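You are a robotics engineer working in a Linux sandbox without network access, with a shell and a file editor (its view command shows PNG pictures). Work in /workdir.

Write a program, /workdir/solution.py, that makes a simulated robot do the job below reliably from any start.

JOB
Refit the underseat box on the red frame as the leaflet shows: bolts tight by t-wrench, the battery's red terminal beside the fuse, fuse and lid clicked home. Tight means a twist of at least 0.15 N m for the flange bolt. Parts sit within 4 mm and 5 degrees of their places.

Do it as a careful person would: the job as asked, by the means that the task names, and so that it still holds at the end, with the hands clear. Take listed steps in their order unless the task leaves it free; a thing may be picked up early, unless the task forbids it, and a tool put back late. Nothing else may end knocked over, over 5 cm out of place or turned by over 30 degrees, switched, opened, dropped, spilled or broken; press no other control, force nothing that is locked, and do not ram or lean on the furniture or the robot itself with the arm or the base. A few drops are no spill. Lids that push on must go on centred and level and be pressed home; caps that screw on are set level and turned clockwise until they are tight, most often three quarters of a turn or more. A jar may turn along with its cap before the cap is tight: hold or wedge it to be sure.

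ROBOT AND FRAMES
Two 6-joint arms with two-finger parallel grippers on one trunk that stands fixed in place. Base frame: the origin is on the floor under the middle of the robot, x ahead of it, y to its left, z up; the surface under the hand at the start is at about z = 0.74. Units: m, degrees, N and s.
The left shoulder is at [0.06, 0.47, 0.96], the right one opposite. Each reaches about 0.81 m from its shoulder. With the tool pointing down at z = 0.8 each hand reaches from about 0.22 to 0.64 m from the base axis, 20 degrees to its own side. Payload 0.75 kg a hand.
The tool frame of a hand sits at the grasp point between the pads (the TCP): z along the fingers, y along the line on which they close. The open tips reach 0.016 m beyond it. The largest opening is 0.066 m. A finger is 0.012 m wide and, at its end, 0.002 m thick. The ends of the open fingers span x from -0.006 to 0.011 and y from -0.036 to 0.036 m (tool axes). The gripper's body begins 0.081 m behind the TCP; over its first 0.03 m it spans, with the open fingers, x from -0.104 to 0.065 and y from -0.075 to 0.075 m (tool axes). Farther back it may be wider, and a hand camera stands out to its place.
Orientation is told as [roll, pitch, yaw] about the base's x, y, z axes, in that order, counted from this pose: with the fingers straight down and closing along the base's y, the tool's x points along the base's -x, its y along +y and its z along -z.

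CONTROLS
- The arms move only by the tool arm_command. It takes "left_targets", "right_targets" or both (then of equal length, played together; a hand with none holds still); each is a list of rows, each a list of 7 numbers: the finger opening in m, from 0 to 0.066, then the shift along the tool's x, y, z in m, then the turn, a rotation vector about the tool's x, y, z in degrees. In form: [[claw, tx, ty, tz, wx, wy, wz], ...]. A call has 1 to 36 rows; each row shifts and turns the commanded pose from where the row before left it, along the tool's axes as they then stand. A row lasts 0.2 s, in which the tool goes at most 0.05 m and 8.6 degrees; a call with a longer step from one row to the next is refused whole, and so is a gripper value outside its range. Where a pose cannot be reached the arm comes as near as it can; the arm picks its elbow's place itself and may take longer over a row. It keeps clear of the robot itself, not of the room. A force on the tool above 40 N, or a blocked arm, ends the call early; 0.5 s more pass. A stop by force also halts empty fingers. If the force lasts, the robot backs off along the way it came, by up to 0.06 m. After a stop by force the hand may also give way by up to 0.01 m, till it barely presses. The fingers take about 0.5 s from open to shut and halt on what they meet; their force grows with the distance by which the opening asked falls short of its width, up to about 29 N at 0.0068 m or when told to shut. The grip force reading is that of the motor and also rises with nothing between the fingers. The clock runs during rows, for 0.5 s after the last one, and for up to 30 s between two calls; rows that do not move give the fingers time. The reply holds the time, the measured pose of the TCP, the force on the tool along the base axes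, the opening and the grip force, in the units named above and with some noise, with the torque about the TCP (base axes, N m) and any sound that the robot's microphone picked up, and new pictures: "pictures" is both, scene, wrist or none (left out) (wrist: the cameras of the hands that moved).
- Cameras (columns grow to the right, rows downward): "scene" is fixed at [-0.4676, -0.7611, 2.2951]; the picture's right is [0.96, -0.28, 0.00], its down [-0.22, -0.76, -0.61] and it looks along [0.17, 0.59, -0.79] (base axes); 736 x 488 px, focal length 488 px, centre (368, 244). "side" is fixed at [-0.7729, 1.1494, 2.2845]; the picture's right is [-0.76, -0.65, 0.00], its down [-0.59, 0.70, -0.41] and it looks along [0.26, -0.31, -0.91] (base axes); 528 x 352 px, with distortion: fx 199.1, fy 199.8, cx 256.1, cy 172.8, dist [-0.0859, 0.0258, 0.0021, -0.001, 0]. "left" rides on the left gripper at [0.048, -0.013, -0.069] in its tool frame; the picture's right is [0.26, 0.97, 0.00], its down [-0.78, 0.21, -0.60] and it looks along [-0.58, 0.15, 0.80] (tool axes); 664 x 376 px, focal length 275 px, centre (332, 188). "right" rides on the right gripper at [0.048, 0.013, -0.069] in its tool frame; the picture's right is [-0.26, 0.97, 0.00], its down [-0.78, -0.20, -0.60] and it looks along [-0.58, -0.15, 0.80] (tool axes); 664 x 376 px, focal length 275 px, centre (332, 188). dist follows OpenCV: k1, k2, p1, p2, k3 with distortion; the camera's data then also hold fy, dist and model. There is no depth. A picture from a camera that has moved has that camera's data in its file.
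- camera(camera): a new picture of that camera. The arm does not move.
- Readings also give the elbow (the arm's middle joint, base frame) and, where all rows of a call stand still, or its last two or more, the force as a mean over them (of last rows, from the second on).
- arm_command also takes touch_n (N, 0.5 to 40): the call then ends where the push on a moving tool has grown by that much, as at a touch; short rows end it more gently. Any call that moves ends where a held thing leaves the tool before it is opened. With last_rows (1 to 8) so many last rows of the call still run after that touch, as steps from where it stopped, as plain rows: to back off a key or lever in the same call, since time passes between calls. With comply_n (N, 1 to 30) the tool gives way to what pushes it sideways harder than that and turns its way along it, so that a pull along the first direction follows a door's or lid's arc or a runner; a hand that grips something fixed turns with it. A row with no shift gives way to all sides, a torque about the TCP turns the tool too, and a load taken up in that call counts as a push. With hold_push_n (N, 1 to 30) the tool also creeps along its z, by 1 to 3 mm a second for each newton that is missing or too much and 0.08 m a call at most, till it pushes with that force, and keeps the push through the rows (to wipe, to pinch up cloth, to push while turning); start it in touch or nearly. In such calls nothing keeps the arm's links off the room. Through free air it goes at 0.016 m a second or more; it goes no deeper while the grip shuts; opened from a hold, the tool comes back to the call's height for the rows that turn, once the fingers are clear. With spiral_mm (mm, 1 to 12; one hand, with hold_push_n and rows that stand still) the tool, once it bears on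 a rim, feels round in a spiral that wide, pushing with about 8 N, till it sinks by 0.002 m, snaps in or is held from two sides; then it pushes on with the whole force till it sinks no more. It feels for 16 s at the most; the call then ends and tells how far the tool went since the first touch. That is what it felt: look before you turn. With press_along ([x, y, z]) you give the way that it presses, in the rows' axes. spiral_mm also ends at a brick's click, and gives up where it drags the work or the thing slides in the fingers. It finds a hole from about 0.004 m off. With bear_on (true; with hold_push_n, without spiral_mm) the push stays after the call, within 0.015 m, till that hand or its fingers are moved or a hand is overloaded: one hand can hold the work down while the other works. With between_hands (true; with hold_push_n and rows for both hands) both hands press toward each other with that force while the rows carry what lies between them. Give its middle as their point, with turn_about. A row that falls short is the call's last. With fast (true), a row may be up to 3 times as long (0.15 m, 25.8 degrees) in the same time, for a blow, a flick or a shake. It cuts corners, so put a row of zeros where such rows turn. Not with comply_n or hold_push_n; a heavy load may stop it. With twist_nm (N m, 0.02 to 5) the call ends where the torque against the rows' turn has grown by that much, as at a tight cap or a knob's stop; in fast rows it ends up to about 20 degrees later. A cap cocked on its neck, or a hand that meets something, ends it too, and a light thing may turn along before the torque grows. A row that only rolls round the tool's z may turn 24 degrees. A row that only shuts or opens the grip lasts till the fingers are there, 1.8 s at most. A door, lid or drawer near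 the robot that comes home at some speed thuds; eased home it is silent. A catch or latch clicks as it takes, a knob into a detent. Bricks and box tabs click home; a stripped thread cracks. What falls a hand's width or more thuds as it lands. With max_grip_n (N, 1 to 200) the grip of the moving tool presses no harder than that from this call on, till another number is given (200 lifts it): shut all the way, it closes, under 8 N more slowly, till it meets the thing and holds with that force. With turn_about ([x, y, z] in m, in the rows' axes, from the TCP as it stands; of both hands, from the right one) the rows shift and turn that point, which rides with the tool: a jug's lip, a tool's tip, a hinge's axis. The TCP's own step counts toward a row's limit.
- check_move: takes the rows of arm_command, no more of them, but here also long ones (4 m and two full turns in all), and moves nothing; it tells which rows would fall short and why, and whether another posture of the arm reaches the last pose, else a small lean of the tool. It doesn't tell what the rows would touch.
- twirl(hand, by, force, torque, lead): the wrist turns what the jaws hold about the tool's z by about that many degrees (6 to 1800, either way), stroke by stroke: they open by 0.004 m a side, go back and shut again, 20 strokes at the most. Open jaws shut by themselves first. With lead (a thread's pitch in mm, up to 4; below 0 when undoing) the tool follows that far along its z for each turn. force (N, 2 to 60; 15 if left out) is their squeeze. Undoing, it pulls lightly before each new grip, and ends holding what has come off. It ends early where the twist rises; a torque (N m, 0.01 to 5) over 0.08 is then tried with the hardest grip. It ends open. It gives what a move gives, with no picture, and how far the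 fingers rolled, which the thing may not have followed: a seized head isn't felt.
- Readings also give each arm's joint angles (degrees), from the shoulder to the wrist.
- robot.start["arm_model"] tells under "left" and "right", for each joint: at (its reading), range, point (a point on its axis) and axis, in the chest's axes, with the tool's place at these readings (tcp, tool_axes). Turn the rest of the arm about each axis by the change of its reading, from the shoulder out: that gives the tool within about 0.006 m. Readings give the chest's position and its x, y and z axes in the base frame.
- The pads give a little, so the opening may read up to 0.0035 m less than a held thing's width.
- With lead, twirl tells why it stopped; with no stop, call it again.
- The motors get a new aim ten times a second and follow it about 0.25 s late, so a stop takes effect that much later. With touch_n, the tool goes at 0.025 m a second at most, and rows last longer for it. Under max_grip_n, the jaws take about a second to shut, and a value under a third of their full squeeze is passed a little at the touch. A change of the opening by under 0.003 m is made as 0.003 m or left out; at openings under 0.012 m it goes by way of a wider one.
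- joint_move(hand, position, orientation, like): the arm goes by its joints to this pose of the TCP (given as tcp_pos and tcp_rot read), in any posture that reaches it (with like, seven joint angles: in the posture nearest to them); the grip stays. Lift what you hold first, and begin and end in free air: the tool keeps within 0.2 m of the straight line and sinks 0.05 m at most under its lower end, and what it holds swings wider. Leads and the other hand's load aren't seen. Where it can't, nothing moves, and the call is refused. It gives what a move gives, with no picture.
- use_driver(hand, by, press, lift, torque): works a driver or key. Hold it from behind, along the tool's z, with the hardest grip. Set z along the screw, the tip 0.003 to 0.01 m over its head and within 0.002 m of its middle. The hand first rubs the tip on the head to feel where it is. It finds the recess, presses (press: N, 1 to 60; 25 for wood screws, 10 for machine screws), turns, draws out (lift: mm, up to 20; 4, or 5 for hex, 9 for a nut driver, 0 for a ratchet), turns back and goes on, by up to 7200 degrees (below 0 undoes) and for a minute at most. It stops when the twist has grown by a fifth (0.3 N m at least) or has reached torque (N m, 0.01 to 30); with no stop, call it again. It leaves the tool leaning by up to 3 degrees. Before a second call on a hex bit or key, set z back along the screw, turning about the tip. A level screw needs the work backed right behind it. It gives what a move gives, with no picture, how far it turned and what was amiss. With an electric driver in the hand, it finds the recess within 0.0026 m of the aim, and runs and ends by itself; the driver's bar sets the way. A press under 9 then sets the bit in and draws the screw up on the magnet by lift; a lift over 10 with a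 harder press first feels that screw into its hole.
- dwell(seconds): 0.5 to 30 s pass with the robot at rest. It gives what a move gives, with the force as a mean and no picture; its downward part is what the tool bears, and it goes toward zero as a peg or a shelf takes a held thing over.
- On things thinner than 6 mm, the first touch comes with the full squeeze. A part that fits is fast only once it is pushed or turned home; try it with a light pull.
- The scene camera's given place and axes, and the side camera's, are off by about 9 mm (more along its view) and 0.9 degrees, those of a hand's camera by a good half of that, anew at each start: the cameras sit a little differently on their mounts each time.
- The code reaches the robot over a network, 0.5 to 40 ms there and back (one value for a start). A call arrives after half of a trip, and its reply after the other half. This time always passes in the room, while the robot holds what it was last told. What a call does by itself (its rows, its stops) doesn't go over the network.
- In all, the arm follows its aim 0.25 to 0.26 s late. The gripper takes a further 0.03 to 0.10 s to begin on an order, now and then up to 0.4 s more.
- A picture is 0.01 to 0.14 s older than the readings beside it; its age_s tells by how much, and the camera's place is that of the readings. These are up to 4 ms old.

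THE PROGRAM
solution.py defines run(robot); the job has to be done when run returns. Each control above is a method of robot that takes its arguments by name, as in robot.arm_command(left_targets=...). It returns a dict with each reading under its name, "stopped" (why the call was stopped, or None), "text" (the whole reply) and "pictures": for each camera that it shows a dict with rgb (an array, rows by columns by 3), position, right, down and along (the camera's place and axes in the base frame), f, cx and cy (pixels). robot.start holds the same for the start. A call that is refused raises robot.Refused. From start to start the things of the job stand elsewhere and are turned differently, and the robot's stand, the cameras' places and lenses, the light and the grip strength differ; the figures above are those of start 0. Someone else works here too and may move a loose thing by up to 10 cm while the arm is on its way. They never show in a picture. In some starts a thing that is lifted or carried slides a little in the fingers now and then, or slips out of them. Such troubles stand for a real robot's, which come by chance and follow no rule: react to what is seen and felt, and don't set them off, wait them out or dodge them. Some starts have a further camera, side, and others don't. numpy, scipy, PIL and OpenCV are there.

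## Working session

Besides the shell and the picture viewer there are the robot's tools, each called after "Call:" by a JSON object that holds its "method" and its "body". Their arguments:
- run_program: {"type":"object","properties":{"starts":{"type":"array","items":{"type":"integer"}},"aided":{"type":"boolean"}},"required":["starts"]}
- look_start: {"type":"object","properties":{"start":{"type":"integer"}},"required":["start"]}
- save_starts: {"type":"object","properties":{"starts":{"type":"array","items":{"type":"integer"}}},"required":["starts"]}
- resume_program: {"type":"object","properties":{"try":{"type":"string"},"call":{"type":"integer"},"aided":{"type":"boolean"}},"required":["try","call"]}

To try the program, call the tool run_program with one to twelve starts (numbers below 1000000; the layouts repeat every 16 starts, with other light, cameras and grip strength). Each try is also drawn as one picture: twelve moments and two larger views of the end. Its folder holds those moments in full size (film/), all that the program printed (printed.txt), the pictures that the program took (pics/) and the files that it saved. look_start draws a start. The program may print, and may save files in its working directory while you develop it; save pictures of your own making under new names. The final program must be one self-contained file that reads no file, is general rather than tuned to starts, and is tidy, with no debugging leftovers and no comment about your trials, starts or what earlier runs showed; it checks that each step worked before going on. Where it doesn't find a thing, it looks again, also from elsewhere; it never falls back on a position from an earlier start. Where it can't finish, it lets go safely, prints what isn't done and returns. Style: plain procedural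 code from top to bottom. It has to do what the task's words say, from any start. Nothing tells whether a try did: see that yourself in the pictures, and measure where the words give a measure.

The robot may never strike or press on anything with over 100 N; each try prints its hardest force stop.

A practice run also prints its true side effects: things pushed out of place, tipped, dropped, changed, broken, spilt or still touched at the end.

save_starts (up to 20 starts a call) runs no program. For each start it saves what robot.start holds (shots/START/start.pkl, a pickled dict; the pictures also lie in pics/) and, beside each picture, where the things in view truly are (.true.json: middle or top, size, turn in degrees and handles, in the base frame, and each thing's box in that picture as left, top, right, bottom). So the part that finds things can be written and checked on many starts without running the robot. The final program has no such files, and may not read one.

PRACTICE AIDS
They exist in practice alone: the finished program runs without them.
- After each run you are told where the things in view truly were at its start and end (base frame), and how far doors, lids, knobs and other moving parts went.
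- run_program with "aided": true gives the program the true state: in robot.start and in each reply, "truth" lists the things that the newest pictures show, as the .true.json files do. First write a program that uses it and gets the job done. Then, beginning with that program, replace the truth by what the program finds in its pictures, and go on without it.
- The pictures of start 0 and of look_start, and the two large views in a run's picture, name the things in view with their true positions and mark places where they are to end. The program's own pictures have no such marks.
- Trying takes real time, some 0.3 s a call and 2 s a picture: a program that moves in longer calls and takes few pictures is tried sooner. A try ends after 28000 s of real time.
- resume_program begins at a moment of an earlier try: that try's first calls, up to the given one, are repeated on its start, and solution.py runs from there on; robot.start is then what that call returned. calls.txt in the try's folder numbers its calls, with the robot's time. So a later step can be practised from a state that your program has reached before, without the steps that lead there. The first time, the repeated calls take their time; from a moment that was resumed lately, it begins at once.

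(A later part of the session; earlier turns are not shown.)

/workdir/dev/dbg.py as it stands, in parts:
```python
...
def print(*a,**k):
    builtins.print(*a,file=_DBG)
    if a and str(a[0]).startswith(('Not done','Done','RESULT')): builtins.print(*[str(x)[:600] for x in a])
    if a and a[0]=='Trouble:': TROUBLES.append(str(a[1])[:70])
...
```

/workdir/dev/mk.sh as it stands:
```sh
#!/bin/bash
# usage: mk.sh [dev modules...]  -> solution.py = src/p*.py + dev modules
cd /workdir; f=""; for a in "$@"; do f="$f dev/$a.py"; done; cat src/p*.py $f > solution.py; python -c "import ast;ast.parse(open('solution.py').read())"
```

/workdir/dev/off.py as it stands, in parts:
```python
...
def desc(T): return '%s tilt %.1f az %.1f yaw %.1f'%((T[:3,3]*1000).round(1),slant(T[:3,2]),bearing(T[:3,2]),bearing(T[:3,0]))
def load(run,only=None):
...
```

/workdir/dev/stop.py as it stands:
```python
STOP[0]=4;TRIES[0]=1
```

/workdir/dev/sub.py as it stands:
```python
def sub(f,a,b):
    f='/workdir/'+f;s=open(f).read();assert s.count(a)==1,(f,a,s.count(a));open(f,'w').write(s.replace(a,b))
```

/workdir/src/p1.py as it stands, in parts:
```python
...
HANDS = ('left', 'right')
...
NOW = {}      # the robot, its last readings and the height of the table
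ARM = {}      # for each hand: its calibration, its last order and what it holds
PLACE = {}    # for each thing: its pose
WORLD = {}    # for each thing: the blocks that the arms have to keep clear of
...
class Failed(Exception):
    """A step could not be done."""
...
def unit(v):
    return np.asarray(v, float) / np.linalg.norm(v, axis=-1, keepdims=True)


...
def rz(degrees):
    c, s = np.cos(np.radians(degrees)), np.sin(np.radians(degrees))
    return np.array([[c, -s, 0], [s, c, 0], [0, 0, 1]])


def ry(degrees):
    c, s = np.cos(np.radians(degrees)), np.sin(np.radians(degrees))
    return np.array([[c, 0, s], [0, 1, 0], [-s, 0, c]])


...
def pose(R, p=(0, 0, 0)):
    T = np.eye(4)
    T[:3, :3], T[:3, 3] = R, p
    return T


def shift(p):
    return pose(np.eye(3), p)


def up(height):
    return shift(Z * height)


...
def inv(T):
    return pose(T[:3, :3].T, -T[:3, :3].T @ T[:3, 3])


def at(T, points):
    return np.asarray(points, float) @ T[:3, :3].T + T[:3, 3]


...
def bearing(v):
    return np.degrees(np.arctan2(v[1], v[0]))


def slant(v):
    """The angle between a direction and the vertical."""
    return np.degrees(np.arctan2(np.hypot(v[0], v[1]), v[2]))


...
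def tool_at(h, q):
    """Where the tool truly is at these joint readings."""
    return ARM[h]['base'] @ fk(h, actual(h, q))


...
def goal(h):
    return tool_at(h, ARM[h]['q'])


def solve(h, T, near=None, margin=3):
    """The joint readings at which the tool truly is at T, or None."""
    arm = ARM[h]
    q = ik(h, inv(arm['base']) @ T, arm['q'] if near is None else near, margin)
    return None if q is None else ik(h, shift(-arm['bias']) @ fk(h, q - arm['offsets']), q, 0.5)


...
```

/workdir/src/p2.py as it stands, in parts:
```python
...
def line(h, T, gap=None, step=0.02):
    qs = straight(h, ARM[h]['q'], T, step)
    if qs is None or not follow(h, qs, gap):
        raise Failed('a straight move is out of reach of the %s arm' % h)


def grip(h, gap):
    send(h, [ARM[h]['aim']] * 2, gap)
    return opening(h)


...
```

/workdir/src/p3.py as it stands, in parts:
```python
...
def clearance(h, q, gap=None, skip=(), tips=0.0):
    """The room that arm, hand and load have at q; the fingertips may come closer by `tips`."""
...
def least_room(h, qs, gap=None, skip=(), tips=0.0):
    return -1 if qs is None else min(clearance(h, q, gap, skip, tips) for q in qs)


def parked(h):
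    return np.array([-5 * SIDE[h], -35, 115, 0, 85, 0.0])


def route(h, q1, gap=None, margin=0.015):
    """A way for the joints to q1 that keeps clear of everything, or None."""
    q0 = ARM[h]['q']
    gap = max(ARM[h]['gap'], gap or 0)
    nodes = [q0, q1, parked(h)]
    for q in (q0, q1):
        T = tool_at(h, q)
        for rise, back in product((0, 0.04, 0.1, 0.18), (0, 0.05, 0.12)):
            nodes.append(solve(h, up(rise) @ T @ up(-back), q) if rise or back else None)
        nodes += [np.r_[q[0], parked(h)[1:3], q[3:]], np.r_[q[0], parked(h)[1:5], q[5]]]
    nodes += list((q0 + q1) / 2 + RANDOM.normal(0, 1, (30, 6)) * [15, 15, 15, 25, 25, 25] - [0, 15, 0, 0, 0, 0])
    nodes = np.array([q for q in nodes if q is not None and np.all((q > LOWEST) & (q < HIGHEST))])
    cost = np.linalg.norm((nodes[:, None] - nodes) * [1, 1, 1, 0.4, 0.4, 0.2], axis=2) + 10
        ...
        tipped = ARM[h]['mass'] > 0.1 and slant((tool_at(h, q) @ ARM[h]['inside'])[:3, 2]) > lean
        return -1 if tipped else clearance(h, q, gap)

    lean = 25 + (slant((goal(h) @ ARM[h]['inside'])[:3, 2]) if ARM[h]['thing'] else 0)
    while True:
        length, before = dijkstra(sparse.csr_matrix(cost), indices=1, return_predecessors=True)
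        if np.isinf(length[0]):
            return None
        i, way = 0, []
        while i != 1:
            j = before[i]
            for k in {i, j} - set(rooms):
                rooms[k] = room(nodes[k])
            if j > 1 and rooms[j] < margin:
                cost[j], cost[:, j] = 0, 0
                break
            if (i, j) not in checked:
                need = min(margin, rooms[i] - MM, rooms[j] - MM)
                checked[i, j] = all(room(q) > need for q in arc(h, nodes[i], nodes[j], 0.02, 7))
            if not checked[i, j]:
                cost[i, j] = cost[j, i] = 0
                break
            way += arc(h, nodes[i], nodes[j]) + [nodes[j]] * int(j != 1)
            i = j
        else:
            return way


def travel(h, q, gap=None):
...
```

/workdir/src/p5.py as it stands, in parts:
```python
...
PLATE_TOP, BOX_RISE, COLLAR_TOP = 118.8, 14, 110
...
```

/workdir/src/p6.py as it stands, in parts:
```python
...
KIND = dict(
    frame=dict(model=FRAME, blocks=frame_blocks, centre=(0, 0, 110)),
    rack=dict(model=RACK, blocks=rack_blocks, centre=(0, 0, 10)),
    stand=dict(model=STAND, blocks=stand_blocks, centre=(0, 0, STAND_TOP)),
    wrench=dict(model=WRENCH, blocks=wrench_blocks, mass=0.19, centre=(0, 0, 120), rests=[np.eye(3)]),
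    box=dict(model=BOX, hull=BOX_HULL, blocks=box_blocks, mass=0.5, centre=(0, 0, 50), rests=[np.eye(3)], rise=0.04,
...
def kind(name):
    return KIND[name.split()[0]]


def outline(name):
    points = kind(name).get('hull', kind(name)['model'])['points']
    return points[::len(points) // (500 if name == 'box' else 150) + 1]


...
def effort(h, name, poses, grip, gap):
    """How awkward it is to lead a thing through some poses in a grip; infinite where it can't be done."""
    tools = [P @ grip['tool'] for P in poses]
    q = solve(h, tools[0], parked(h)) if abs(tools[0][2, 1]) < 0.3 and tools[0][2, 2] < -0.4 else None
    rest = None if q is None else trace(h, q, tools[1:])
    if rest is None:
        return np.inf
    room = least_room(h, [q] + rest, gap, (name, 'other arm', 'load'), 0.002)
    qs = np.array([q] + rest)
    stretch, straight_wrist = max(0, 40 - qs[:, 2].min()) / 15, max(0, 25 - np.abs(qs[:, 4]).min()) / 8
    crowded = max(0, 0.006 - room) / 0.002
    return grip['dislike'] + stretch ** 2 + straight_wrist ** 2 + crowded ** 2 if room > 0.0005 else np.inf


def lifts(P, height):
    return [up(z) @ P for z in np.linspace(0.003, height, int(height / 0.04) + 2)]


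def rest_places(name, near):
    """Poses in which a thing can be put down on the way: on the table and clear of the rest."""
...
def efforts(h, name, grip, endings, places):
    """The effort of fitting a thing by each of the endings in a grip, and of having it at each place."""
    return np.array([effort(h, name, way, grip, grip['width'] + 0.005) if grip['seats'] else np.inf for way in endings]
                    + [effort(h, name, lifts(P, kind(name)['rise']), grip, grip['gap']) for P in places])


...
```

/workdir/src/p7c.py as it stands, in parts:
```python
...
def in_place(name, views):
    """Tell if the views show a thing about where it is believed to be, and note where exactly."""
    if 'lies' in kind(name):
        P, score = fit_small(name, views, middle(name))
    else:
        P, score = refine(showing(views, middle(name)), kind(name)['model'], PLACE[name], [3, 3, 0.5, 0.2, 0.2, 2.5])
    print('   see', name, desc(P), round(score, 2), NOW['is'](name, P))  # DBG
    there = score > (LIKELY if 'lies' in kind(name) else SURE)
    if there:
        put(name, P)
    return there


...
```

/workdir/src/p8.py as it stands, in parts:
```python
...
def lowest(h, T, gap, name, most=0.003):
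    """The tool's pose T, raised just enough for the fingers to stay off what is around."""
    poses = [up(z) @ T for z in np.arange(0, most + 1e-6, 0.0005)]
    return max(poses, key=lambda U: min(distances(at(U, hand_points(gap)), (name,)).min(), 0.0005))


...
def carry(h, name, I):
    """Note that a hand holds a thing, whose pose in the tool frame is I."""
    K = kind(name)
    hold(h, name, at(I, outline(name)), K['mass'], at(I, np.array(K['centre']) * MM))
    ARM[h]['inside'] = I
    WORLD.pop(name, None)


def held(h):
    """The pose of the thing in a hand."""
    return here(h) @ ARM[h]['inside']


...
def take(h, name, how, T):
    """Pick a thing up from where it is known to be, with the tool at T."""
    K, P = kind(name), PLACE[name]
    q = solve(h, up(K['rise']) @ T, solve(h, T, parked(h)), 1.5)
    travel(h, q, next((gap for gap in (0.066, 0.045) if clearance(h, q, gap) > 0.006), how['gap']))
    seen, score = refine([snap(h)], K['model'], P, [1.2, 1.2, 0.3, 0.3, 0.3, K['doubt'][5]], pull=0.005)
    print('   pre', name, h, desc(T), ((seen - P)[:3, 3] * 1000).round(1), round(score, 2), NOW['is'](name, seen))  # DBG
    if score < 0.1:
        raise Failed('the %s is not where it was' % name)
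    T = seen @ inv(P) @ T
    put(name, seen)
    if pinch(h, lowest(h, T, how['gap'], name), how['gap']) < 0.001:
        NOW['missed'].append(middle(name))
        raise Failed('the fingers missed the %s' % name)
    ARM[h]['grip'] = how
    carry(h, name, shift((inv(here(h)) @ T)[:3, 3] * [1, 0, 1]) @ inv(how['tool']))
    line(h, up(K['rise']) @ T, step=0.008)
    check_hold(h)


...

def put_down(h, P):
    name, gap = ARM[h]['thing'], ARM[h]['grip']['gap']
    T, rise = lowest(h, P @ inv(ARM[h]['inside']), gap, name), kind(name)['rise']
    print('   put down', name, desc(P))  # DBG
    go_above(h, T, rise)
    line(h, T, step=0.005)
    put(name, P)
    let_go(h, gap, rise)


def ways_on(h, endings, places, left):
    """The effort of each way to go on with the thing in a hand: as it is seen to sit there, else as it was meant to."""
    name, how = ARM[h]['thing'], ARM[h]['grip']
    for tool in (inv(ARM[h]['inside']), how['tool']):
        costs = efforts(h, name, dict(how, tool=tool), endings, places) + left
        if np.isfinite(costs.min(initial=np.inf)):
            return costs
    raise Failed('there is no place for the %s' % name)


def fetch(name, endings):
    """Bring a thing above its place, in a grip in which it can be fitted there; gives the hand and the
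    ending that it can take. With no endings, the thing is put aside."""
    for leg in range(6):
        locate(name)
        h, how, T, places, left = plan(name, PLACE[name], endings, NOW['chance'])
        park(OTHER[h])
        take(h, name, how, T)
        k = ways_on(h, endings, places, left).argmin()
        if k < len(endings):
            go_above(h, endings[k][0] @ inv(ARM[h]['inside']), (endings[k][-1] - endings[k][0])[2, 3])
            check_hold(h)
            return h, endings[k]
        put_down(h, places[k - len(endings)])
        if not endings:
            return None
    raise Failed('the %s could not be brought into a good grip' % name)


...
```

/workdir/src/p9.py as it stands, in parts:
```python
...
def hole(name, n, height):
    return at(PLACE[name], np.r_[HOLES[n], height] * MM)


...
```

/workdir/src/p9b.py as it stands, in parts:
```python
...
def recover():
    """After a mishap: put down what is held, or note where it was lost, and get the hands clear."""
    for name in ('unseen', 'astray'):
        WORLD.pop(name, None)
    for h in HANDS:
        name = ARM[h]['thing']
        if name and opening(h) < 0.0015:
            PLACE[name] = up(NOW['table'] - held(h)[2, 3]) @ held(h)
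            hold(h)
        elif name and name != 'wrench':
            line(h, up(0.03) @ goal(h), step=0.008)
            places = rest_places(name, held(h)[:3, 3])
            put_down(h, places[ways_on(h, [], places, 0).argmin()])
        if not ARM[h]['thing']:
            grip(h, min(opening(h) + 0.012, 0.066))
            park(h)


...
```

```bash
cd /workdir && export OMP_NUM_THREADS=1 && cat > tmp/ed.py <<'E'
exec(open('/workdir/dev/sub.py').read())
sub('src/p3.py','''def route(h, q1, gap=None, margin=0.015):
    """A way for the joints to q1 that keeps clear of everything, or None."""
    q0 = ARM[h]['q']
    gap = max(ARM[h]['gap'], gap or 0)
    nodes''','''def way_out(h, q, gap, margin):
    """Small steps, upward by preference, that lead from q to where the arm has room."""
    qs = [q]
    while len(qs) < 12 and clearance(h, qs[-1], gap) < margin:
        T = tool_at(h, qs[-1])
        ways = unit([Z, -T[:3, 2], Z - T[:3, 2] + 1e-6, Z + X, Z - X, Z + Y, Z - Y])
        steps = [(solve(h, shift(0.01 * way) @ T, qs[-1], 1), 0.003 * way[2]) for way in ways]
        steps = [(clearance(h, step, gap) + bonus, step) for step, bonus in steps if step is not None]
        if not steps:
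            break
        qs.append(max(steps, key=lambda step: step[0])[1])
    return qs


def route(h, q1, gap=None, margin=0.015):
    """A way for the joints to q1 that keeps clear of everything, or None."""
    gap = max(ARM[h]['gap'], gap or 0)
    first, last = way_out(h, ARM[h]['q'], gap, margin), way_out(h, q1, gap, margin)
    q0, q1 = first[-1], last[-1]
    nodes''')
sub('src/p3.py','''        i, way = 0, []
''','''        i, way = 0, first[1:]
''')
sub('src/p3.py','''        else:
            return way
''','''        else:
            return way + last[::-1]
''')
sub('src/p6.py','''    room = least_room(h, [q] + rest, gap, (name, 'other arm', 'load'), 0.002)
    qs = np.array([q] + rest)
    stretch, straight_wrist = max(0, 40 - qs[:, 2].min()) / 15, max(0, 25 - np.abs(qs[:, 4]).min()) / 8
    crowded = max(0, 0.006 - room) / 0.002
    return grip['dislike'] + stretch ** 2 + straight_wrist ** 2 + crowded ** 2 if room > 0.0005 else np.inf
''','''    qs, skip = np.array([q] + rest), (name, 'other arm', 'load')
    room = least_room(h, qs, gap, skip, 0.002)
    if room < 0.0005:
        return np.inf
    around = least_room(h, qs, gap, skip + ('table',), 0.012)
    wants = (40 - qs[:, 2].min()) / 15, (25 - np.abs(qs[:, 4]).min()) / 8, (0.006 - room) / 0.002, (0.014 - around) / 0.007
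    return grip['dislike'] + np.sum(np.maximum(wants, 0) ** 2)
''')
sub('src/p8.py','''    ARM[h]['grip'] = how
    carry(h, name, shift(''','''    ARM[h].update(grip=how, taken=goal(h))
    carry(h, name, shift(''')
sub('src/p8.py','''def put_down(h, P):
    name, gap = ARM[h]['thing'], ARM[h]['grip']['gap']
    T, rise = lowest(h, P @ inv(ARM[h]['inside']), gap, name), kind(name)['rise']
''','''def put_down(h, P):
    """Set the held thing down at P."""
    name, gap = ARM[h]['thing'], ARM[h]['grip']['gap']
    T, rise = lowest(h, P @ inv(ARM[h]['inside']), gap, name), kind(name)['rise']
''')
sub('src/p8.py','''        if np.isfinite(costs.min(initial=np.inf)):
            return costs
    raise Failed('there is no place for the %s' % name)
''','''        if np.isfinite(costs.min(initial=np.inf)):
            break
    return np.r_[costs, 1e3]


def where_taken(h):
    """The pose of the held thing with the hand back where it took it."""
    P = ARM[h]['taken'] @ ARM[h]['inside']
    heights = [at(T, outline(ARM[h]['thing']))[:, 2].min() for T in (P, PLACE[ARM[h]['thing']])]
    return up(max(0, heights[1] - heights[0])) @ P
''')
sub('src/p8.py','''    """The effort of each way to go on with the thing in a hand: as it is seen to sit there, else as it was meant to."""
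''','''    """The effort of each way to go on with the thing in a hand, as it is seen to sit there or else as it was
    meant to: the endings, the places, and last of all putting it back."""
''')
sub('src/p8.py','''        put_down(h, places[k - len(endings)])
''','''        put_down(h, (places + [where_taken(h)])[k - len(endings)])
''')
sub('src/p9b.py','''            line(h, up(0.03) @ goal(h), step=0.008)
            places = rest_places(name, held(h)[:3, 3])
            put_down(h, places[ways_on(h, [], places, 0).argmin()])
''','''            places = rest_places(name, held(h)[:3, 3])
            put_down(h, (places + [where_taken(h)])[ways_on(h, [], places, 0).argmin()])
''')
E
python tmp/ed.py && echo "STOP[0]=7;TRIES[0]=2" > dev/stop.py && dev/mk.sh dbg stop
```

```text
(no output)
```

Call:
{"method": "resume_program", "body": {"try": "042_start0", "call": 230, "aided": true}}

```text
start 0: the program ran to its end; ended at 719 s after 114 calls; force stops 0; side effects: none; picture: runs/043_start0/film.png
truly, at the start (base frame, m): underseat box middle [0.55, -0.319, 0.795], turned -29.0 degrees; slim battery middle [0.544, 0.352, 0.787], turned -114.0 degrees; flange bolt middle [0.442, 0.474, 0.747], turned -140.0 degrees; flange bolt middle [0.388, 0.484, 0.755], turned -108.0 degrees; flange bolt middle [0.429, 0.415, 0.747], turned 37.0 degrees; fuse block middle [0.307, 0.223, 0.748], turned -166.0 degrees; battery lid middle [0.597, 0.506, 0.749], turned 169.0 degrees; short t-wrench middle [0.395, 0.54, 0.83], turned 0.0 degrees; leaflet middle [0.794, 0.387, 0.873], turned -88.0 degrees
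truly, at the end (base frame, m): underseat box middle [0.495, 0.051, 0.809], turned -90.0 degrees; slim battery middle [0.544, 0.352, 0.787], turned -114.0 degrees; flange bolt middle [0.388, 0.484, 0.755], turned -108.0 degrees; fuse block middle [0.307, 0.223, 0.748], turned -166.0 degrees; battery lid middle [0.597, 0.506, 0.749], turned 169.0 degrees; spray can middle [0.243, -0.661, 1.037], turned 177.0 degrees; coolant bottle middle [0.382, -0.657, 1.059], turned 176.0 degrees; short t-wrench middle [0.395, 0.54, 0.83], turned 0.0 degrees; motor oil bottle middle [0.094, -0.655, 1.059], turned -180.0 degrees; motor oil bottle middle [-0.044, -0.655, 1.059], turned 177.0 degrees
Not done: starting bolt 2
RESULT t 718.9 cpu 25 calls 114 pics 37 troubles ['no hand can bring the bolt 2 to its place', 'no hand can bring the bolt 2 to its place']
```

```bash
cd /workdir && cat runs/043_start0/debug.txt
```

```text
resumed /workdir/runs/042_start0/ck_03.pkl
== step 3 starting bolt 1 call 231 t 490.8 cpu 1 pics 0 06:24:41
   ring [-2.2  0.   0.9] 0.49
   see bolt 1 [442.  473.7 746.3] tilt 101.5 az 155.9 yaw -94.9 0.59 | TRUE off [ 0.4 -0.5 -0.6] yaw -140 tilt 106
   see battery [544.5 351.9 740.3] tilt 0.1 az -124.9 yaw -114.4 0.0 | TRUE off [ 0.5 -0.2 -3.3] yaw -114 tilt 0
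   see battery [544.6 352.  740.1] tilt 0.1 az -110.9 yaw -114.2 0.49 | TRUE off [ 0.6 -0.1 -3.5] yaw -114 tilt 0
   see lid [596.8 505.2 740.6] tilt 0.1 az -32.9 yaw 169.0 0.44 | TRUE off [-0.1 -0.8  0.6] yaw 169 tilt 0
   pre bolt 1 left [444.7 472.5 756.2] tilt 161.5 az 155.9 yaw 155.9 [0.  0.3 0. ] 0.24 | TRUE off [ 0.5 -0.2 -0.6] yaw -140 tilt 106
   settle True 0 [-0.1  0.5 -0.2] [ 0.   0.1 -0.1]
   settle True 0 [-0.1  0.3  0.8] [0.1 0.  0.2]
   put down bolt 1 [282.7  -3.7 747.8] tilt 106.0 az 80.0 yaw -100.0
   see bolt 1 [286.7  -3.9 747. ] tilt 96.3 az 85.6 yaw -115.1 0.63 | TRUE off [-0.4 -0.4  0. ] yaw 36 tilt 100
   pre bolt 1 left [287.5   6.7 756.6] tilt 131.7 az -94.4 yaw 85.6 [ 0.5  1.4 -0.2] 0.23 | TRUE off [ 0.2  1.  -0.1] yaw 36 tilt 100
   settle False 4 [-1.4 -0.1 -0.3] [ 0.1  0.3 -0.1]
   settle False 2 [ 1.6 -1.5  1.5] [-0.5 -0.6 -0.2]
   hold bolt 1 [-0.6 -1.4  0.4] tilt 3.4 az 171.9 yaw -0.2 0.47 0.0126 | TRUE off [ 1.1  0.9 -1.2] yaw 37 tilt 99
   hold bolt 1 [-0.5 -0.4  0.4] tilt 2.9 az 90.7 yaw 3.8 0.41 0.0126 | TRUE off [-2.   0.6  1.6] yaw 71 tilt 6
   settle True 4 [-0.  -0.   0.5] [ 0.6 -0.2 -0.5]
   enter 0 0 [-0.1  2.7  5.5] tilt 0.6 az -130.5 yaw 0.1 | TRUE off [-0.9  1.1  0.8] yaw 67 tilt 7
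   hold bolt 1 [ 0.3  0.  -0.1] tilt 1.7 az -117.2 yaw -0.5 0.42 0.0126 | TRUE off [-1.1  0.1  0.8] yaw 67 tilt 7
   settle True 1 [-0.2 -0.1 -0. ] [ 0.5 -0.5 -0.4]
   enter -1 0 [ 0.7 -0.9  0.9] tilt 0.2 az -71.1 yaw 0.0 | TRUE off [-1.4  0.3  0.2] yaw 67 tilt 0
   turned [-0.7  0.9  0.7] tilt 0.2 az 20.2 yaw -159.9 | TRUE off [-0.9  1.3  0. ] yaw 28 tilt 0
   started [ 0.6 -0.5  0.4] tilt 0.7 az 31.2 yaw 28.6 0.32 | TRUE off [ 0.3 -0.1 -0.2] yaw 28 tilt 0
== step 4 starting bolt 2 call 300 t 629.1 cpu 13 pics 19 06:25:45
   ring [-1.9  0.4  0.7] 0.48
   see bolt 2 [388.7 483.3 755.1] tilt 99.2 az -109.1 yaw 94.8 0.49 | TRUE off [ 0.9 -0.2  0.2] yaw -108 tilt 100
   see battery [544.7 352.  740.1] tilt 0.1 az -110.3 yaw -114.2 0.0 | TRUE off [ 0.6 -0.1 -3.5] yaw -114 tilt 0
   see battery [544.2 351.8 740. ] tilt 0.2 az -100.6 yaw -114.1 0.49 | TRUE off [ 0.2 -0.3 -3.7] yaw -114 tilt 0
   see lid [596.8 505.2 740.6] tilt 0.1 az -32.4 yaw 169.0 0.0 | TRUE off [-0.1 -0.8  0.6] yaw 169 tilt 0
   see lid [597.6 505.6 740.6] tilt 0.1 az -65.2 yaw 169.6 0.41 | TRUE off [ 0.7 -0.4  0.6] yaw 169 tilt 0
 ['traced', 'start_bolt', 'fetch', 'plan']
Trouble: no hand can bring the bolt 2 to its place
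   ring [-1.8  0.6  0.5] 0.51
   see bolt 2 [388.5 483.1 754.7] tilt 98.6 az -109.2 yaw 78.7 0.48 | TRUE off [ 0.6 -0.4 -0.2] yaw -108 tilt 100
   see battery [544.2 351.8 740. ] tilt 0.2 az -100.9 yaw -114.1 0.0 | TRUE off [ 0.2 -0.3 -3.7] yaw -114 tilt 0
   see battery [544.4 351.7 740.3] tilt 0.1 az -87.4 yaw -114.0 0.46 | TRUE off [ 0.5 -0.3 -3.4] yaw -114 tilt 0
   see lid [597.6 505.6 740.6] tilt 0.1 az -65.4 yaw 169.6 0.0 | TRUE off [ 0.7 -0.4  0.6] yaw 169 tilt 0
   see lid [597.6 505.9 740.6] tilt 0.1 az -116.9 yaw 169.4 0.41 | TRUE off [ 0.6 -0.2  0.6] yaw 169 tilt 0
 ['traced', 'start_bolt', 'fetch', 'plan']
Trouble: no hand can bring the bolt 2 to its place
== step -1 end call 342 t 717.0 cpu 25 pics 37 06:26:24
Not done: starting bolt 2
RESULT t 718.9 cpu 25 calls 114 pics 37 troubles ['no hand can bring the bolt 2 to its place', 'no hand can bring the bolt 2 to its place']
```

View /workdir/runs/043_start0/film.png

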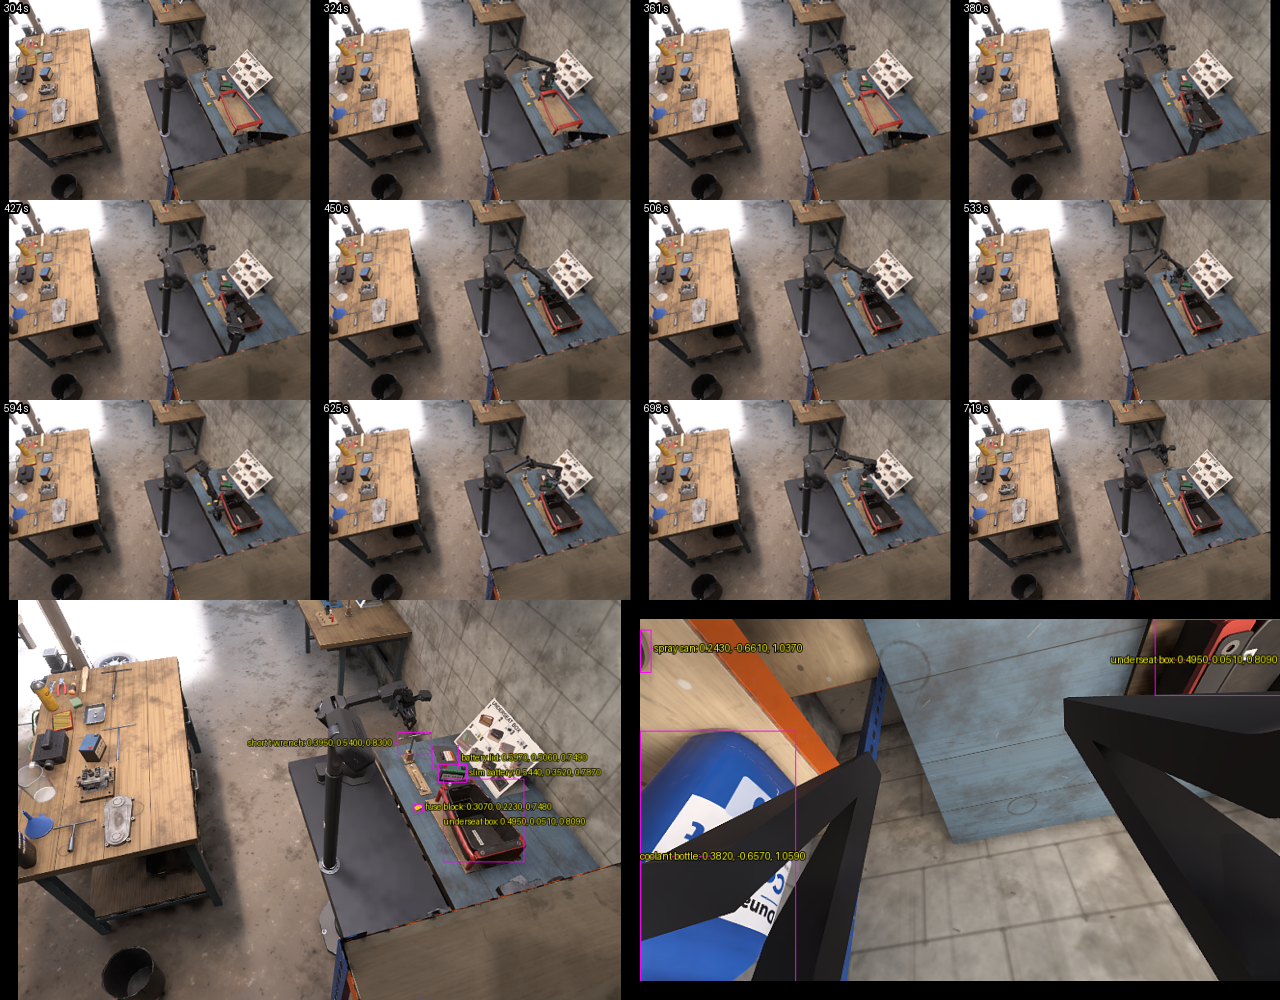

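```bash
cd /workdir && export OMP_NUM_THREADS=1 && cat > tmp/t3.py <<'E'
exec(open('/workdir/dev/off.py').read())
V,L=load('043',lambda v:False)
name='bolt 2';n=1
seat=shift(hole('box',n,COLLAR_TOP)+0.0048*Z)
endings = [[up(z) @ seat @ pose(rz(yaw - turn)) for z, turn in ((0, 0), (0, 20), (0, 40), (0.03, 40), (0.03, 0))] for yaw in range(0, 360, 15)]
P=PLACE[name];print(desc(P),desc(PLACE['rack']),desc(PLACE['wrench']))
P = pose(rz(bearing(P[:3, 2])) @ ry(slant(P[:3, 2])), P[:3, 3])
places=rest_places(name,P[:3,3])
for h in HANDS:
  for g in KIND['bolt']['grips']:
    e=efforts(h,name,g,endings,places)
    T=P@g['tool'];q=solve(h,up(0.003)@T,parked(h))
    rooms={} if q is None else {m:round(1000*clearance(h,q,g['gap'],[n for n in list(WORLD)+['table'] if n!=m]+['other arm'],0.002),1) for m in list(WORLD)+['table'] if m!=name}
    print(h,g['seats'],g['gap'],'tilt %.0f'%(180-slant(T[:3,2])),'end %.1f'%e[:24].min(),'place %.1f'%e[24:].min(),'pick %.1f'%effort(h,name,lifts(P,0.035),g,g['gap']),{k:float(v) for k,v in rooms.items() if v<6})
E
python tmp/t3.py
```

```text
[388.5 483.1 754.7] tilt 98.6 az -109.2 yaw 78.7 [385.6 395.  740. ] tilt 0.0 az 120.1 yaw 0.1 [395.5 539.9 747.6] tilt 0.1 az 87.7 yaw -180.0
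left True 0.024 tilt 77 end 0.4 place inf pick inf {'rack': -9.3, 'bolt 4': -5.0, 'table': -24.9}
left True 0.024 tilt 64 end 0.9 place inf pick inf {'rack': -6.8, 'table': -3.1}
left True 0.024 tilt 51 end inf place inf pick inf {'rack': -1.7}
left True 0.024 tilt 44 end inf place 0.6 pick 0.9 {'rack': 5.3}
left True 0.024 tilt 39 end inf place 0.7 pick 0.8 {'rack': 5.4}
left True 0.024 tilt 36 end inf place 0.7 pick 0.8 {'rack': 5.5}
left False 0.024 tilt 64 end inf place inf pick inf {'rack': -5.2, 'bolt 4': 1.8, 'table': -29.5}
left False 0.024 tilt 64 end inf place inf pick inf {'rack': -6.8, 'table': -3.1}
left False 0.024 tilt 49 end inf place inf pick 7.2 {'rack': 2.1, 'bolt 4': 2.4}
left False 0.024 tilt 49 end inf place 2.8 pick 7.9 {'rack': 1.8}
left False 0.024 tilt 36 end inf place 0.7 pick 0.8 {'rack': 5.5}
left False 0.024 tilt 36 end inf place 0.7 pick 0.8 {'rack': 5.5}
left False 0.024 tilt 19 end inf place 0.7 pick 0.7 {}
left False 0.024 tilt 19 end inf place 0.7 pick inf {'wrench': -1.4}
left False 0.024 tilt 6 end inf place 0.7 pick 9.6 {'wrench': 1.3}
left False 0.024 tilt 6 end inf place 0.7 pick inf {'wrench': -3.4}
left False 0.024 tilt 7 end inf place 0.9 pick inf {'wrench': -1.5}
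left False 0.024 tilt 7 end inf place 0.9 pick inf {'wrench': -6.5}
left False 0.024 tilt 21 end inf place 0.7 pick inf {'wrench': -32.8, 'stand': 2.4}
left False 0.024 tilt 21 end inf place 0.7 pick inf {'wrench': -35.7, 'stand': -0.8}
left False 0.024 tilt 38 end inf place 0.7 pick inf {'rack': 5.4, 'wrench': -25.0, 'stand': -7.3}
left False 0.024 tilt 38 end inf place 0.7 pick inf {'rack': 5.5, 'wrench': -23.6, 'stand': -12.1}
left False 0.024 tilt 51 end inf place 0.7 pick inf {'rack': 5.3, 'wrench': -10.0, 'stand': -13.7}
left False 0.024 tilt 51 end inf place 0.7 pick inf {'rack': 5.4, 'wrench': -6.9, 'stand': -15.9, 'table': 2.6}
left False 0.019 tilt 34 end inf place 1.7 pick 1.8 {'rack': 5.6}
left False 0.019 tilt 34 end inf place 1.7 pick 1.8 {'rack': 5.5}
left False 0.019 tilt 19 end inf place 1.7 pick 1.7 {}
left False 0.019 tilt 19 end inf place 1.7 pick inf {'wrench': -1.4}
left False 0.019 tilt 6 end inf place 1.7 pick 10.6 {'wrench': 1.3}
left False 0.019 tilt 6 end inf place 1.7 pick inf {'wrench': -3.4}
left False 0.019 tilt 7 end inf place 1.9 pick inf {'wrench': -1.5}
left False 0.019 tilt 7 end inf place 1.9 pick inf {'wrench': -6.5}
left False 0.019 tilt 21 end inf place 1.7 pick inf {'wrench': -32.8, 'stand': 3.2}
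left False 0.019 tilt 21 end inf place 1.7 pick inf {'wrench': -35.7, 'stand': -0.8}
left False 0.019 tilt 38 end inf place 1.7 pick inf {'rack': 5.4, 'wrench': -25.0, 'stand': -6.6}
left False 0.019 tilt 38 end inf place 1.7 pick inf {'rack': 5.5, 'wrench': -23.6, 'stand': -11.3}
left False 0.019 tilt 51 end inf place 1.7 pick inf {'rack': 5.3, 'wrench': -10.0, 'stand': -14.1}
left False 0.019 tilt 51 end inf place 1.7 pick inf {'rack': 5.4, 'wrench': -6.9, 'stand': -15.0, 'table': 2.6}
left False 0.012 tilt 19 end inf place 2.2 pick 2.4 {}
left False 0.012 tilt 19 end inf place 2.2 pick inf {'wrench': -3.7}
left False 0.012 tilt 7 end inf place 2.3 pick inf {'wrench': -8.0}
left False 0.012 tilt 7 end inf place 2.3 pick inf {'wrench': -12.9, 'stand': 3.8}
left False 0.012 tilt 29 end inf place 2.2 pick inf {'wrench': -27.1, 'stand': -2.6}
left False 0.012 tilt 29 end inf place 2.2 pick inf {'wrench': -25.5, 'stand': -6.2}
left False 0.012 tilt 49 end inf place 2.2 pick inf {'rack': 5.9, 'wrench': -3.0, 'stand': -10.5}
left False 0.012 tilt 49 end inf place 2.2 pick inf {'rack': 5.9, 'wrench': -2.1, 'stand': -11.9}
left False 0.028 tilt 22 end inf place 3.8 pick inf {'rack': 4.4, 'wrench': -1.3}
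left False 0.028 tilt 22 end inf place 3.8 pick 21.3 {'rack': 4.4, 'wrench': 1.1}
left False 0.028 tilt 9 end inf place 2.4 pick inf {'rack': 5.8, 'wrench': -2.1}
left False 0.028 tilt 9 end inf place 2.4 pick inf {'rack': 5.8, 'wrench': 3.2}
left False 0.028 tilt 22 end inf place 3.8 pick 6.9 {'rack': 4.4}
left False 0.028 tilt 22 end inf place 3.8 pick 6.5 {'rack': 4.4}
right True 0.024 tilt 77 end inf place inf pick inf {}
right True 0.024 tilt 64 end inf place inf pick inf {}
right True 0.024 tilt 51 end inf place inf pick inf {}
right True 0.024 tilt 44 end inf place 3.8 pick inf {}
right True 0.024 tilt 39 end inf place 3.3 pick inf {}
right True 0.024 tilt 36 end inf place 3.5 pick inf {}
right False 0.024 tilt 64 end inf place inf pick inf {}
right False 0.024 tilt 64 end inf place inf pick inf {}
right False 0.024 tilt 49 end inf place inf pick inf {}
right False 0.024 tilt 49 end inf place 5.2 pick inf {}
right False 0.024 tilt 36 end inf place 5.6 pick inf {}
right False 0.024 tilt 36 end inf place 3.5 pick inf {}
right False 0.024 tilt 19 end inf place 2.5 pick inf {}
right False 0.024 tilt 19 end inf place 1.9 pick inf {}
right False 0.024 tilt 6 end inf place 0.9 pick inf {}
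right False 0.024 tilt 6 end inf place 0.8 pick inf {}
right False 0.024 tilt 7 end inf place 0.7 pick inf {}
right False 0.024 tilt 7 end inf place 0.8 pick inf {}
right False 0.024 tilt 21 end inf place 0.7 pick inf {}
right False 0.024 tilt 21 end inf place 0.8 pick inf {}
right False 0.024 tilt 38 end inf place 3.5 pick inf {}
right False 0.024 tilt 38 end inf place 4.2 pick inf {}
right False 0.024 tilt 51 end inf place 3.1 pick inf {}
right False 0.024 tilt 51 end inf place 4.4 pick inf {}
right False 0.019 tilt 34 end inf place 6.7 pick inf {}
right False 0.019 tilt 34 end inf place 4.8 pick inf {}
right False 0.019 tilt 19 end inf place 3.5 pick inf {}
right False 0.019 tilt 19 end inf place 2.9 pick inf {}
right False 0.019 tilt 6 end inf place 1.9 pick inf {}
right False 0.019 tilt 6 end inf place 1.8 pick inf {}
right False 0.019 tilt 7 end inf place 1.7 pick inf {}
right False 0.019 tilt 7 end inf place 1.8 pick inf {}
right False 0.019 tilt 21 end inf place 1.7 pick inf {}
right False 0.019 tilt 21 end inf place 1.8 pick inf {}
right False 0.019 tilt 38 end inf place 4.5 pick inf {}
right False 0.019 tilt 38 end inf place 5.2 pick inf {}
right False 0.019 tilt 51 end inf place 4.1 pick inf {}
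right False 0.019 tilt 51 end inf place 5.4 pick inf {}
right False 0.012 tilt 19 end inf place 3.3 pick inf {}
right False 0.012 tilt 19 end inf place 2.4 pick inf {}
right False 0.012 tilt 7 end inf place 2.3 pick inf {}
right False 0.012 tilt 7 end inf place 2.4 pick inf {}
right False 0.012 tilt 29 end inf place 2.6 pick inf {}
right False 0.012 tilt 29 end inf place 3.1 pick inf {}
right False 0.012 tilt 49 end inf place 5.8 pick inf {}
right False 0.012 tilt 49 end inf place 8.4 pick inf {}
right False 0.028 tilt 22 end inf place 11.4 pick inf {}
right False 0.028 tilt 22 end inf place 5.1 pick inf {}
right False 0.028 tilt 9 end inf place 2.5 pick inf {}
right False 0.028 tilt 9 end inf place 3.0 pick inf {}
right False 0.028 tilt 22 end inf place 3.8 pick inf {}
right False 0.028 tilt 22 end inf place 6.4 pick inf {}
```

```bash
cd /workdir && export OMP_NUM_THREADS=1 && cat > tmp/t3.py <<'E'
exec(open('/workdir/dev/off.py').read())
V,L=load('043',lambda v:False)
name='bolt 2';n=1
seat=shift(hole('box',n,COLLAR_TOP)+0.0048*Z);print(desc(seat))
h='left'
for g in KIND['bolt']['grips'][2:6:2]:
  for yaw in range(0,360,15):
    T=seat@pose(rz(yaw))@g['tool'];q=solve(h,T,parked(h))
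    rooms={} if q is None else {m:round(1000*clearance(h,q,g['width']+0.005,[n for n in list(WORLD)+['table'] if n!=m]+['other arm'],0.002),1) for m in list(WORLD)+['table'] if m!=name}
    print('tilt %.0f az %.0f'%(180-slant(T[:3,2]),bearing(T[:3,2])),q if q is None else q.round(),{k:float(v) for k,v in rooms.items() if v<6})
E
python tmp/t3.py
```

```text
[547.  231.9 868. ] tilt 0.0 az 0.0 yaw 0.0
tilt 48 az 0 [-36.  25. 106.  77.  28.  81.] {'box': 4.1}
tilt 48 az 15 [-40.  29.  98.  67.  43.  78.] {'box': 4.1}
tilt 48 az 30 [-43.  35.  87.  59.  57.  75.] {'box': 3.1}
tilt 48 az 45 [-43.  42.  74.  53.  72.  72.] {'box': 4.1}
tilt 48 az 60 [-43.  51.  57.  48.  88.  69.] {'box': 4.1}
tilt 48 az 75 [-42.  65.  30.  45. 107.  69.] {'box': 4.1}
tilt 48 az 90 None {}
tilt 48 az 105 None {}
tilt 48 az 120 None {}
tilt 48 az 135 None {}
tilt 48 az 150 None {}
tilt 48 az 165 None {}
tilt 48 az 180 None {}
tilt 48 az -165 None {}
tilt 48 az -150 None {}
tilt 48 az -135 None {}
tilt 48 az -120 [-10.  57.  45. -43.  97. -67.] {'box': 4.1}
tilt 48 az -105 [ -9.  46.  66. -48.  80. -69.] {'box': 4.1}
tilt 48 az -90 [-10.  39.  81. -53.  65. -72.] {'box': 4.1}
tilt 48 az -75 [-11.  32.  93. -60.  50. -75.] {'box': 4.1}
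tilt 48 az -60 [-14.  27. 102. -69.  35. -78.] {'box': 4.1}
tilt 48 az -45 [-19.  23. 109. -80.  20. -81.] {'box': 4.1}
tilt 48 az -30 [ -25.   22.  111. -104.    5.  -71.] {'box': 4.1}
tilt 48 az -15 [-31.  22. 110.  90.  12.  82.] {'box': 4.1}
tilt 60 az 0 [-39.  27. 112. 110.  35.  47.] {'frame': 1.3, 'box': 4.2}
tilt 60 az 15 [-43.  32. 103.  88.  48.  56.] {'frame': -6.2, 'box': 0.9}
tilt 60 az 30 [-46.  38.  90.  74.  62.  61.] {'frame': -6.2, 'box': -1.3}
tilt 60 az 45 [-46.  46.  75.  64.  77.  63.] {'frame': -0.8, 'box': -0.6}
tilt 60 az 60 [-46.  56.  55.  58.  93.  66.] {'box': -1.2}
tilt 60 az 75 None {}
tilt 60 az 90 None {}
tilt 60 az 105 None {}
tilt 60 az 120 None {}
tilt 60 az 135 None {}
tilt 60 az 150 None {}
tilt 60 az 165 None {}
tilt 60 az 180 None {}
tilt 60 az -165 None {}
tilt 60 az -150 None {}
tilt 60 az -135 None {}
tilt 60 az -120 [ -8.  63.  40. -54. 102. -66.] {'box': 4.2}
tilt 60 az -105 [ -7.  51.  65. -58.  85. -63.] {'box': 4.2}
tilt 60 az -90 [ -7.  42.  83. -66.  69. -61.] {'box': 4.2}
tilt 60 az -75 [ -8.  35.  97. -78.  55. -58.] {'battery': -0.2, 'box': 4.2}
tilt 60 az -60 [-12.  29. 107. -95.  41. -51.] {'battery': 4.6, 'box': 4.2}
tilt 60 az -45 [ -17.   25.  115. -122.   30.  -37.] {'box': 4.2}
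tilt 60 az -30 [ -24.   24.  118. -166.   23.   -9.] {'box': 4.2}
tilt 60 az -15 [-32.  24. 117. 144.  25.  26.] {'frame': 4.3, 'box': 4.2}
```

```bash
cd /workdir && export OMP_NUM_THREADS=1 && cat > tmp/ed.py <<'E'
exec(open('/workdir/dev/sub.py').read())
sub('src/p9.py','''    endings = [[up(z) @ seat @ pose(rz(yaw - turn)) for z, turn in ((0, 0), (0, 20), (0, 40), (0.03, 40), (0.03, 0))]
               for yaw in range(0, 360, 15)]
''','''    stages = (0, 0), (0, 20), (0, 40), (0.03, 40), (0.03, 20), (0.03, 0)
    endings = [[up(z) @ seat @ pose(rz(yaw - turn)) for z, turn in stages] for yaw in range(0, 360, 15)]
''')
sub('src/p7c.py','''    print('   see', name, desc(P), round(score, 2), NOW['is'](name, P))  # DBG
''','''    if views: print('   see', name, desc(P), round(score, 2), NOW['is'](name, P))  # DBG
''')
E
python tmp/ed.py && dev/mk.sh dbg stop
```

```text
(no output)
```

Call:
{"method": "resume_program", "body": {"try": "043_start0", "call": 300, "aided": true}}

```text
start 0: the program ran to its end; ended at 1083 s after 251 calls; force stops 0; side effects: none; picture: runs/044_start0/film.png
truly, at the start (base frame, m): underseat box middle [0.55, -0.319, 0.795], turned -29.0 degrees; slim battery middle [0.544, 0.352, 0.787], turned -114.0 degrees; flange bolt middle [0.442, 0.474, 0.747], turned -140.0 degrees; flange bolt middle [0.388, 0.484, 0.755], turned -108.0 degrees; flange bolt middle [0.429, 0.415, 0.747], turned 37.0 degrees; fuse block middle [0.307, 0.223, 0.748], turned -166.0 degrees; battery lid middle [0.597, 0.506, 0.749], turned 169.0 degrees; short t-wrench middle [0.395, 0.54, 0.83], turned 0.0 degrees; leaflet middle [0.794, 0.387, 0.873], turned -88.0 degrees
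truly, at the end (base frame, m): underseat box middle [0.495, 0.051, 0.809], turned -90.0 degrees; slim battery middle [0.544, 0.352, 0.787], turned -114.0 degrees; flange bolt middle [0.41, -0.132, 0.869], turned -104.0 degrees; flange bolt middle [0.58, -0.132, 0.869], turned -158.0 degrees; fuse block middle [0.307, 0.223, 0.748], turned -166.0 degrees; battery lid middle [0.597, 0.506, 0.749], turned 169.0 degrees; lid middle [0.243, -0.661, 1.121], turned 177.0 degrees; spray can middle [0.243, -0.661, 1.037], turned 177.0 degrees; coolant bottle middle [0.382, -0.657, 1.059], turned 176.0 degrees; short t-wrench middle [0.395, 0.54, 0.83], turned 0.0 degrees; motor oil bottle middle [0.094, -0.655, 1.059], turned -180.0 degrees; motor oil bottle middle [-0.044, -0.655, 1.059], turned 177.0 degrees
Not done: tightening bolt 1
RESULT t 1082.8 cpu 39 calls 251 pics 69 troubles []
```

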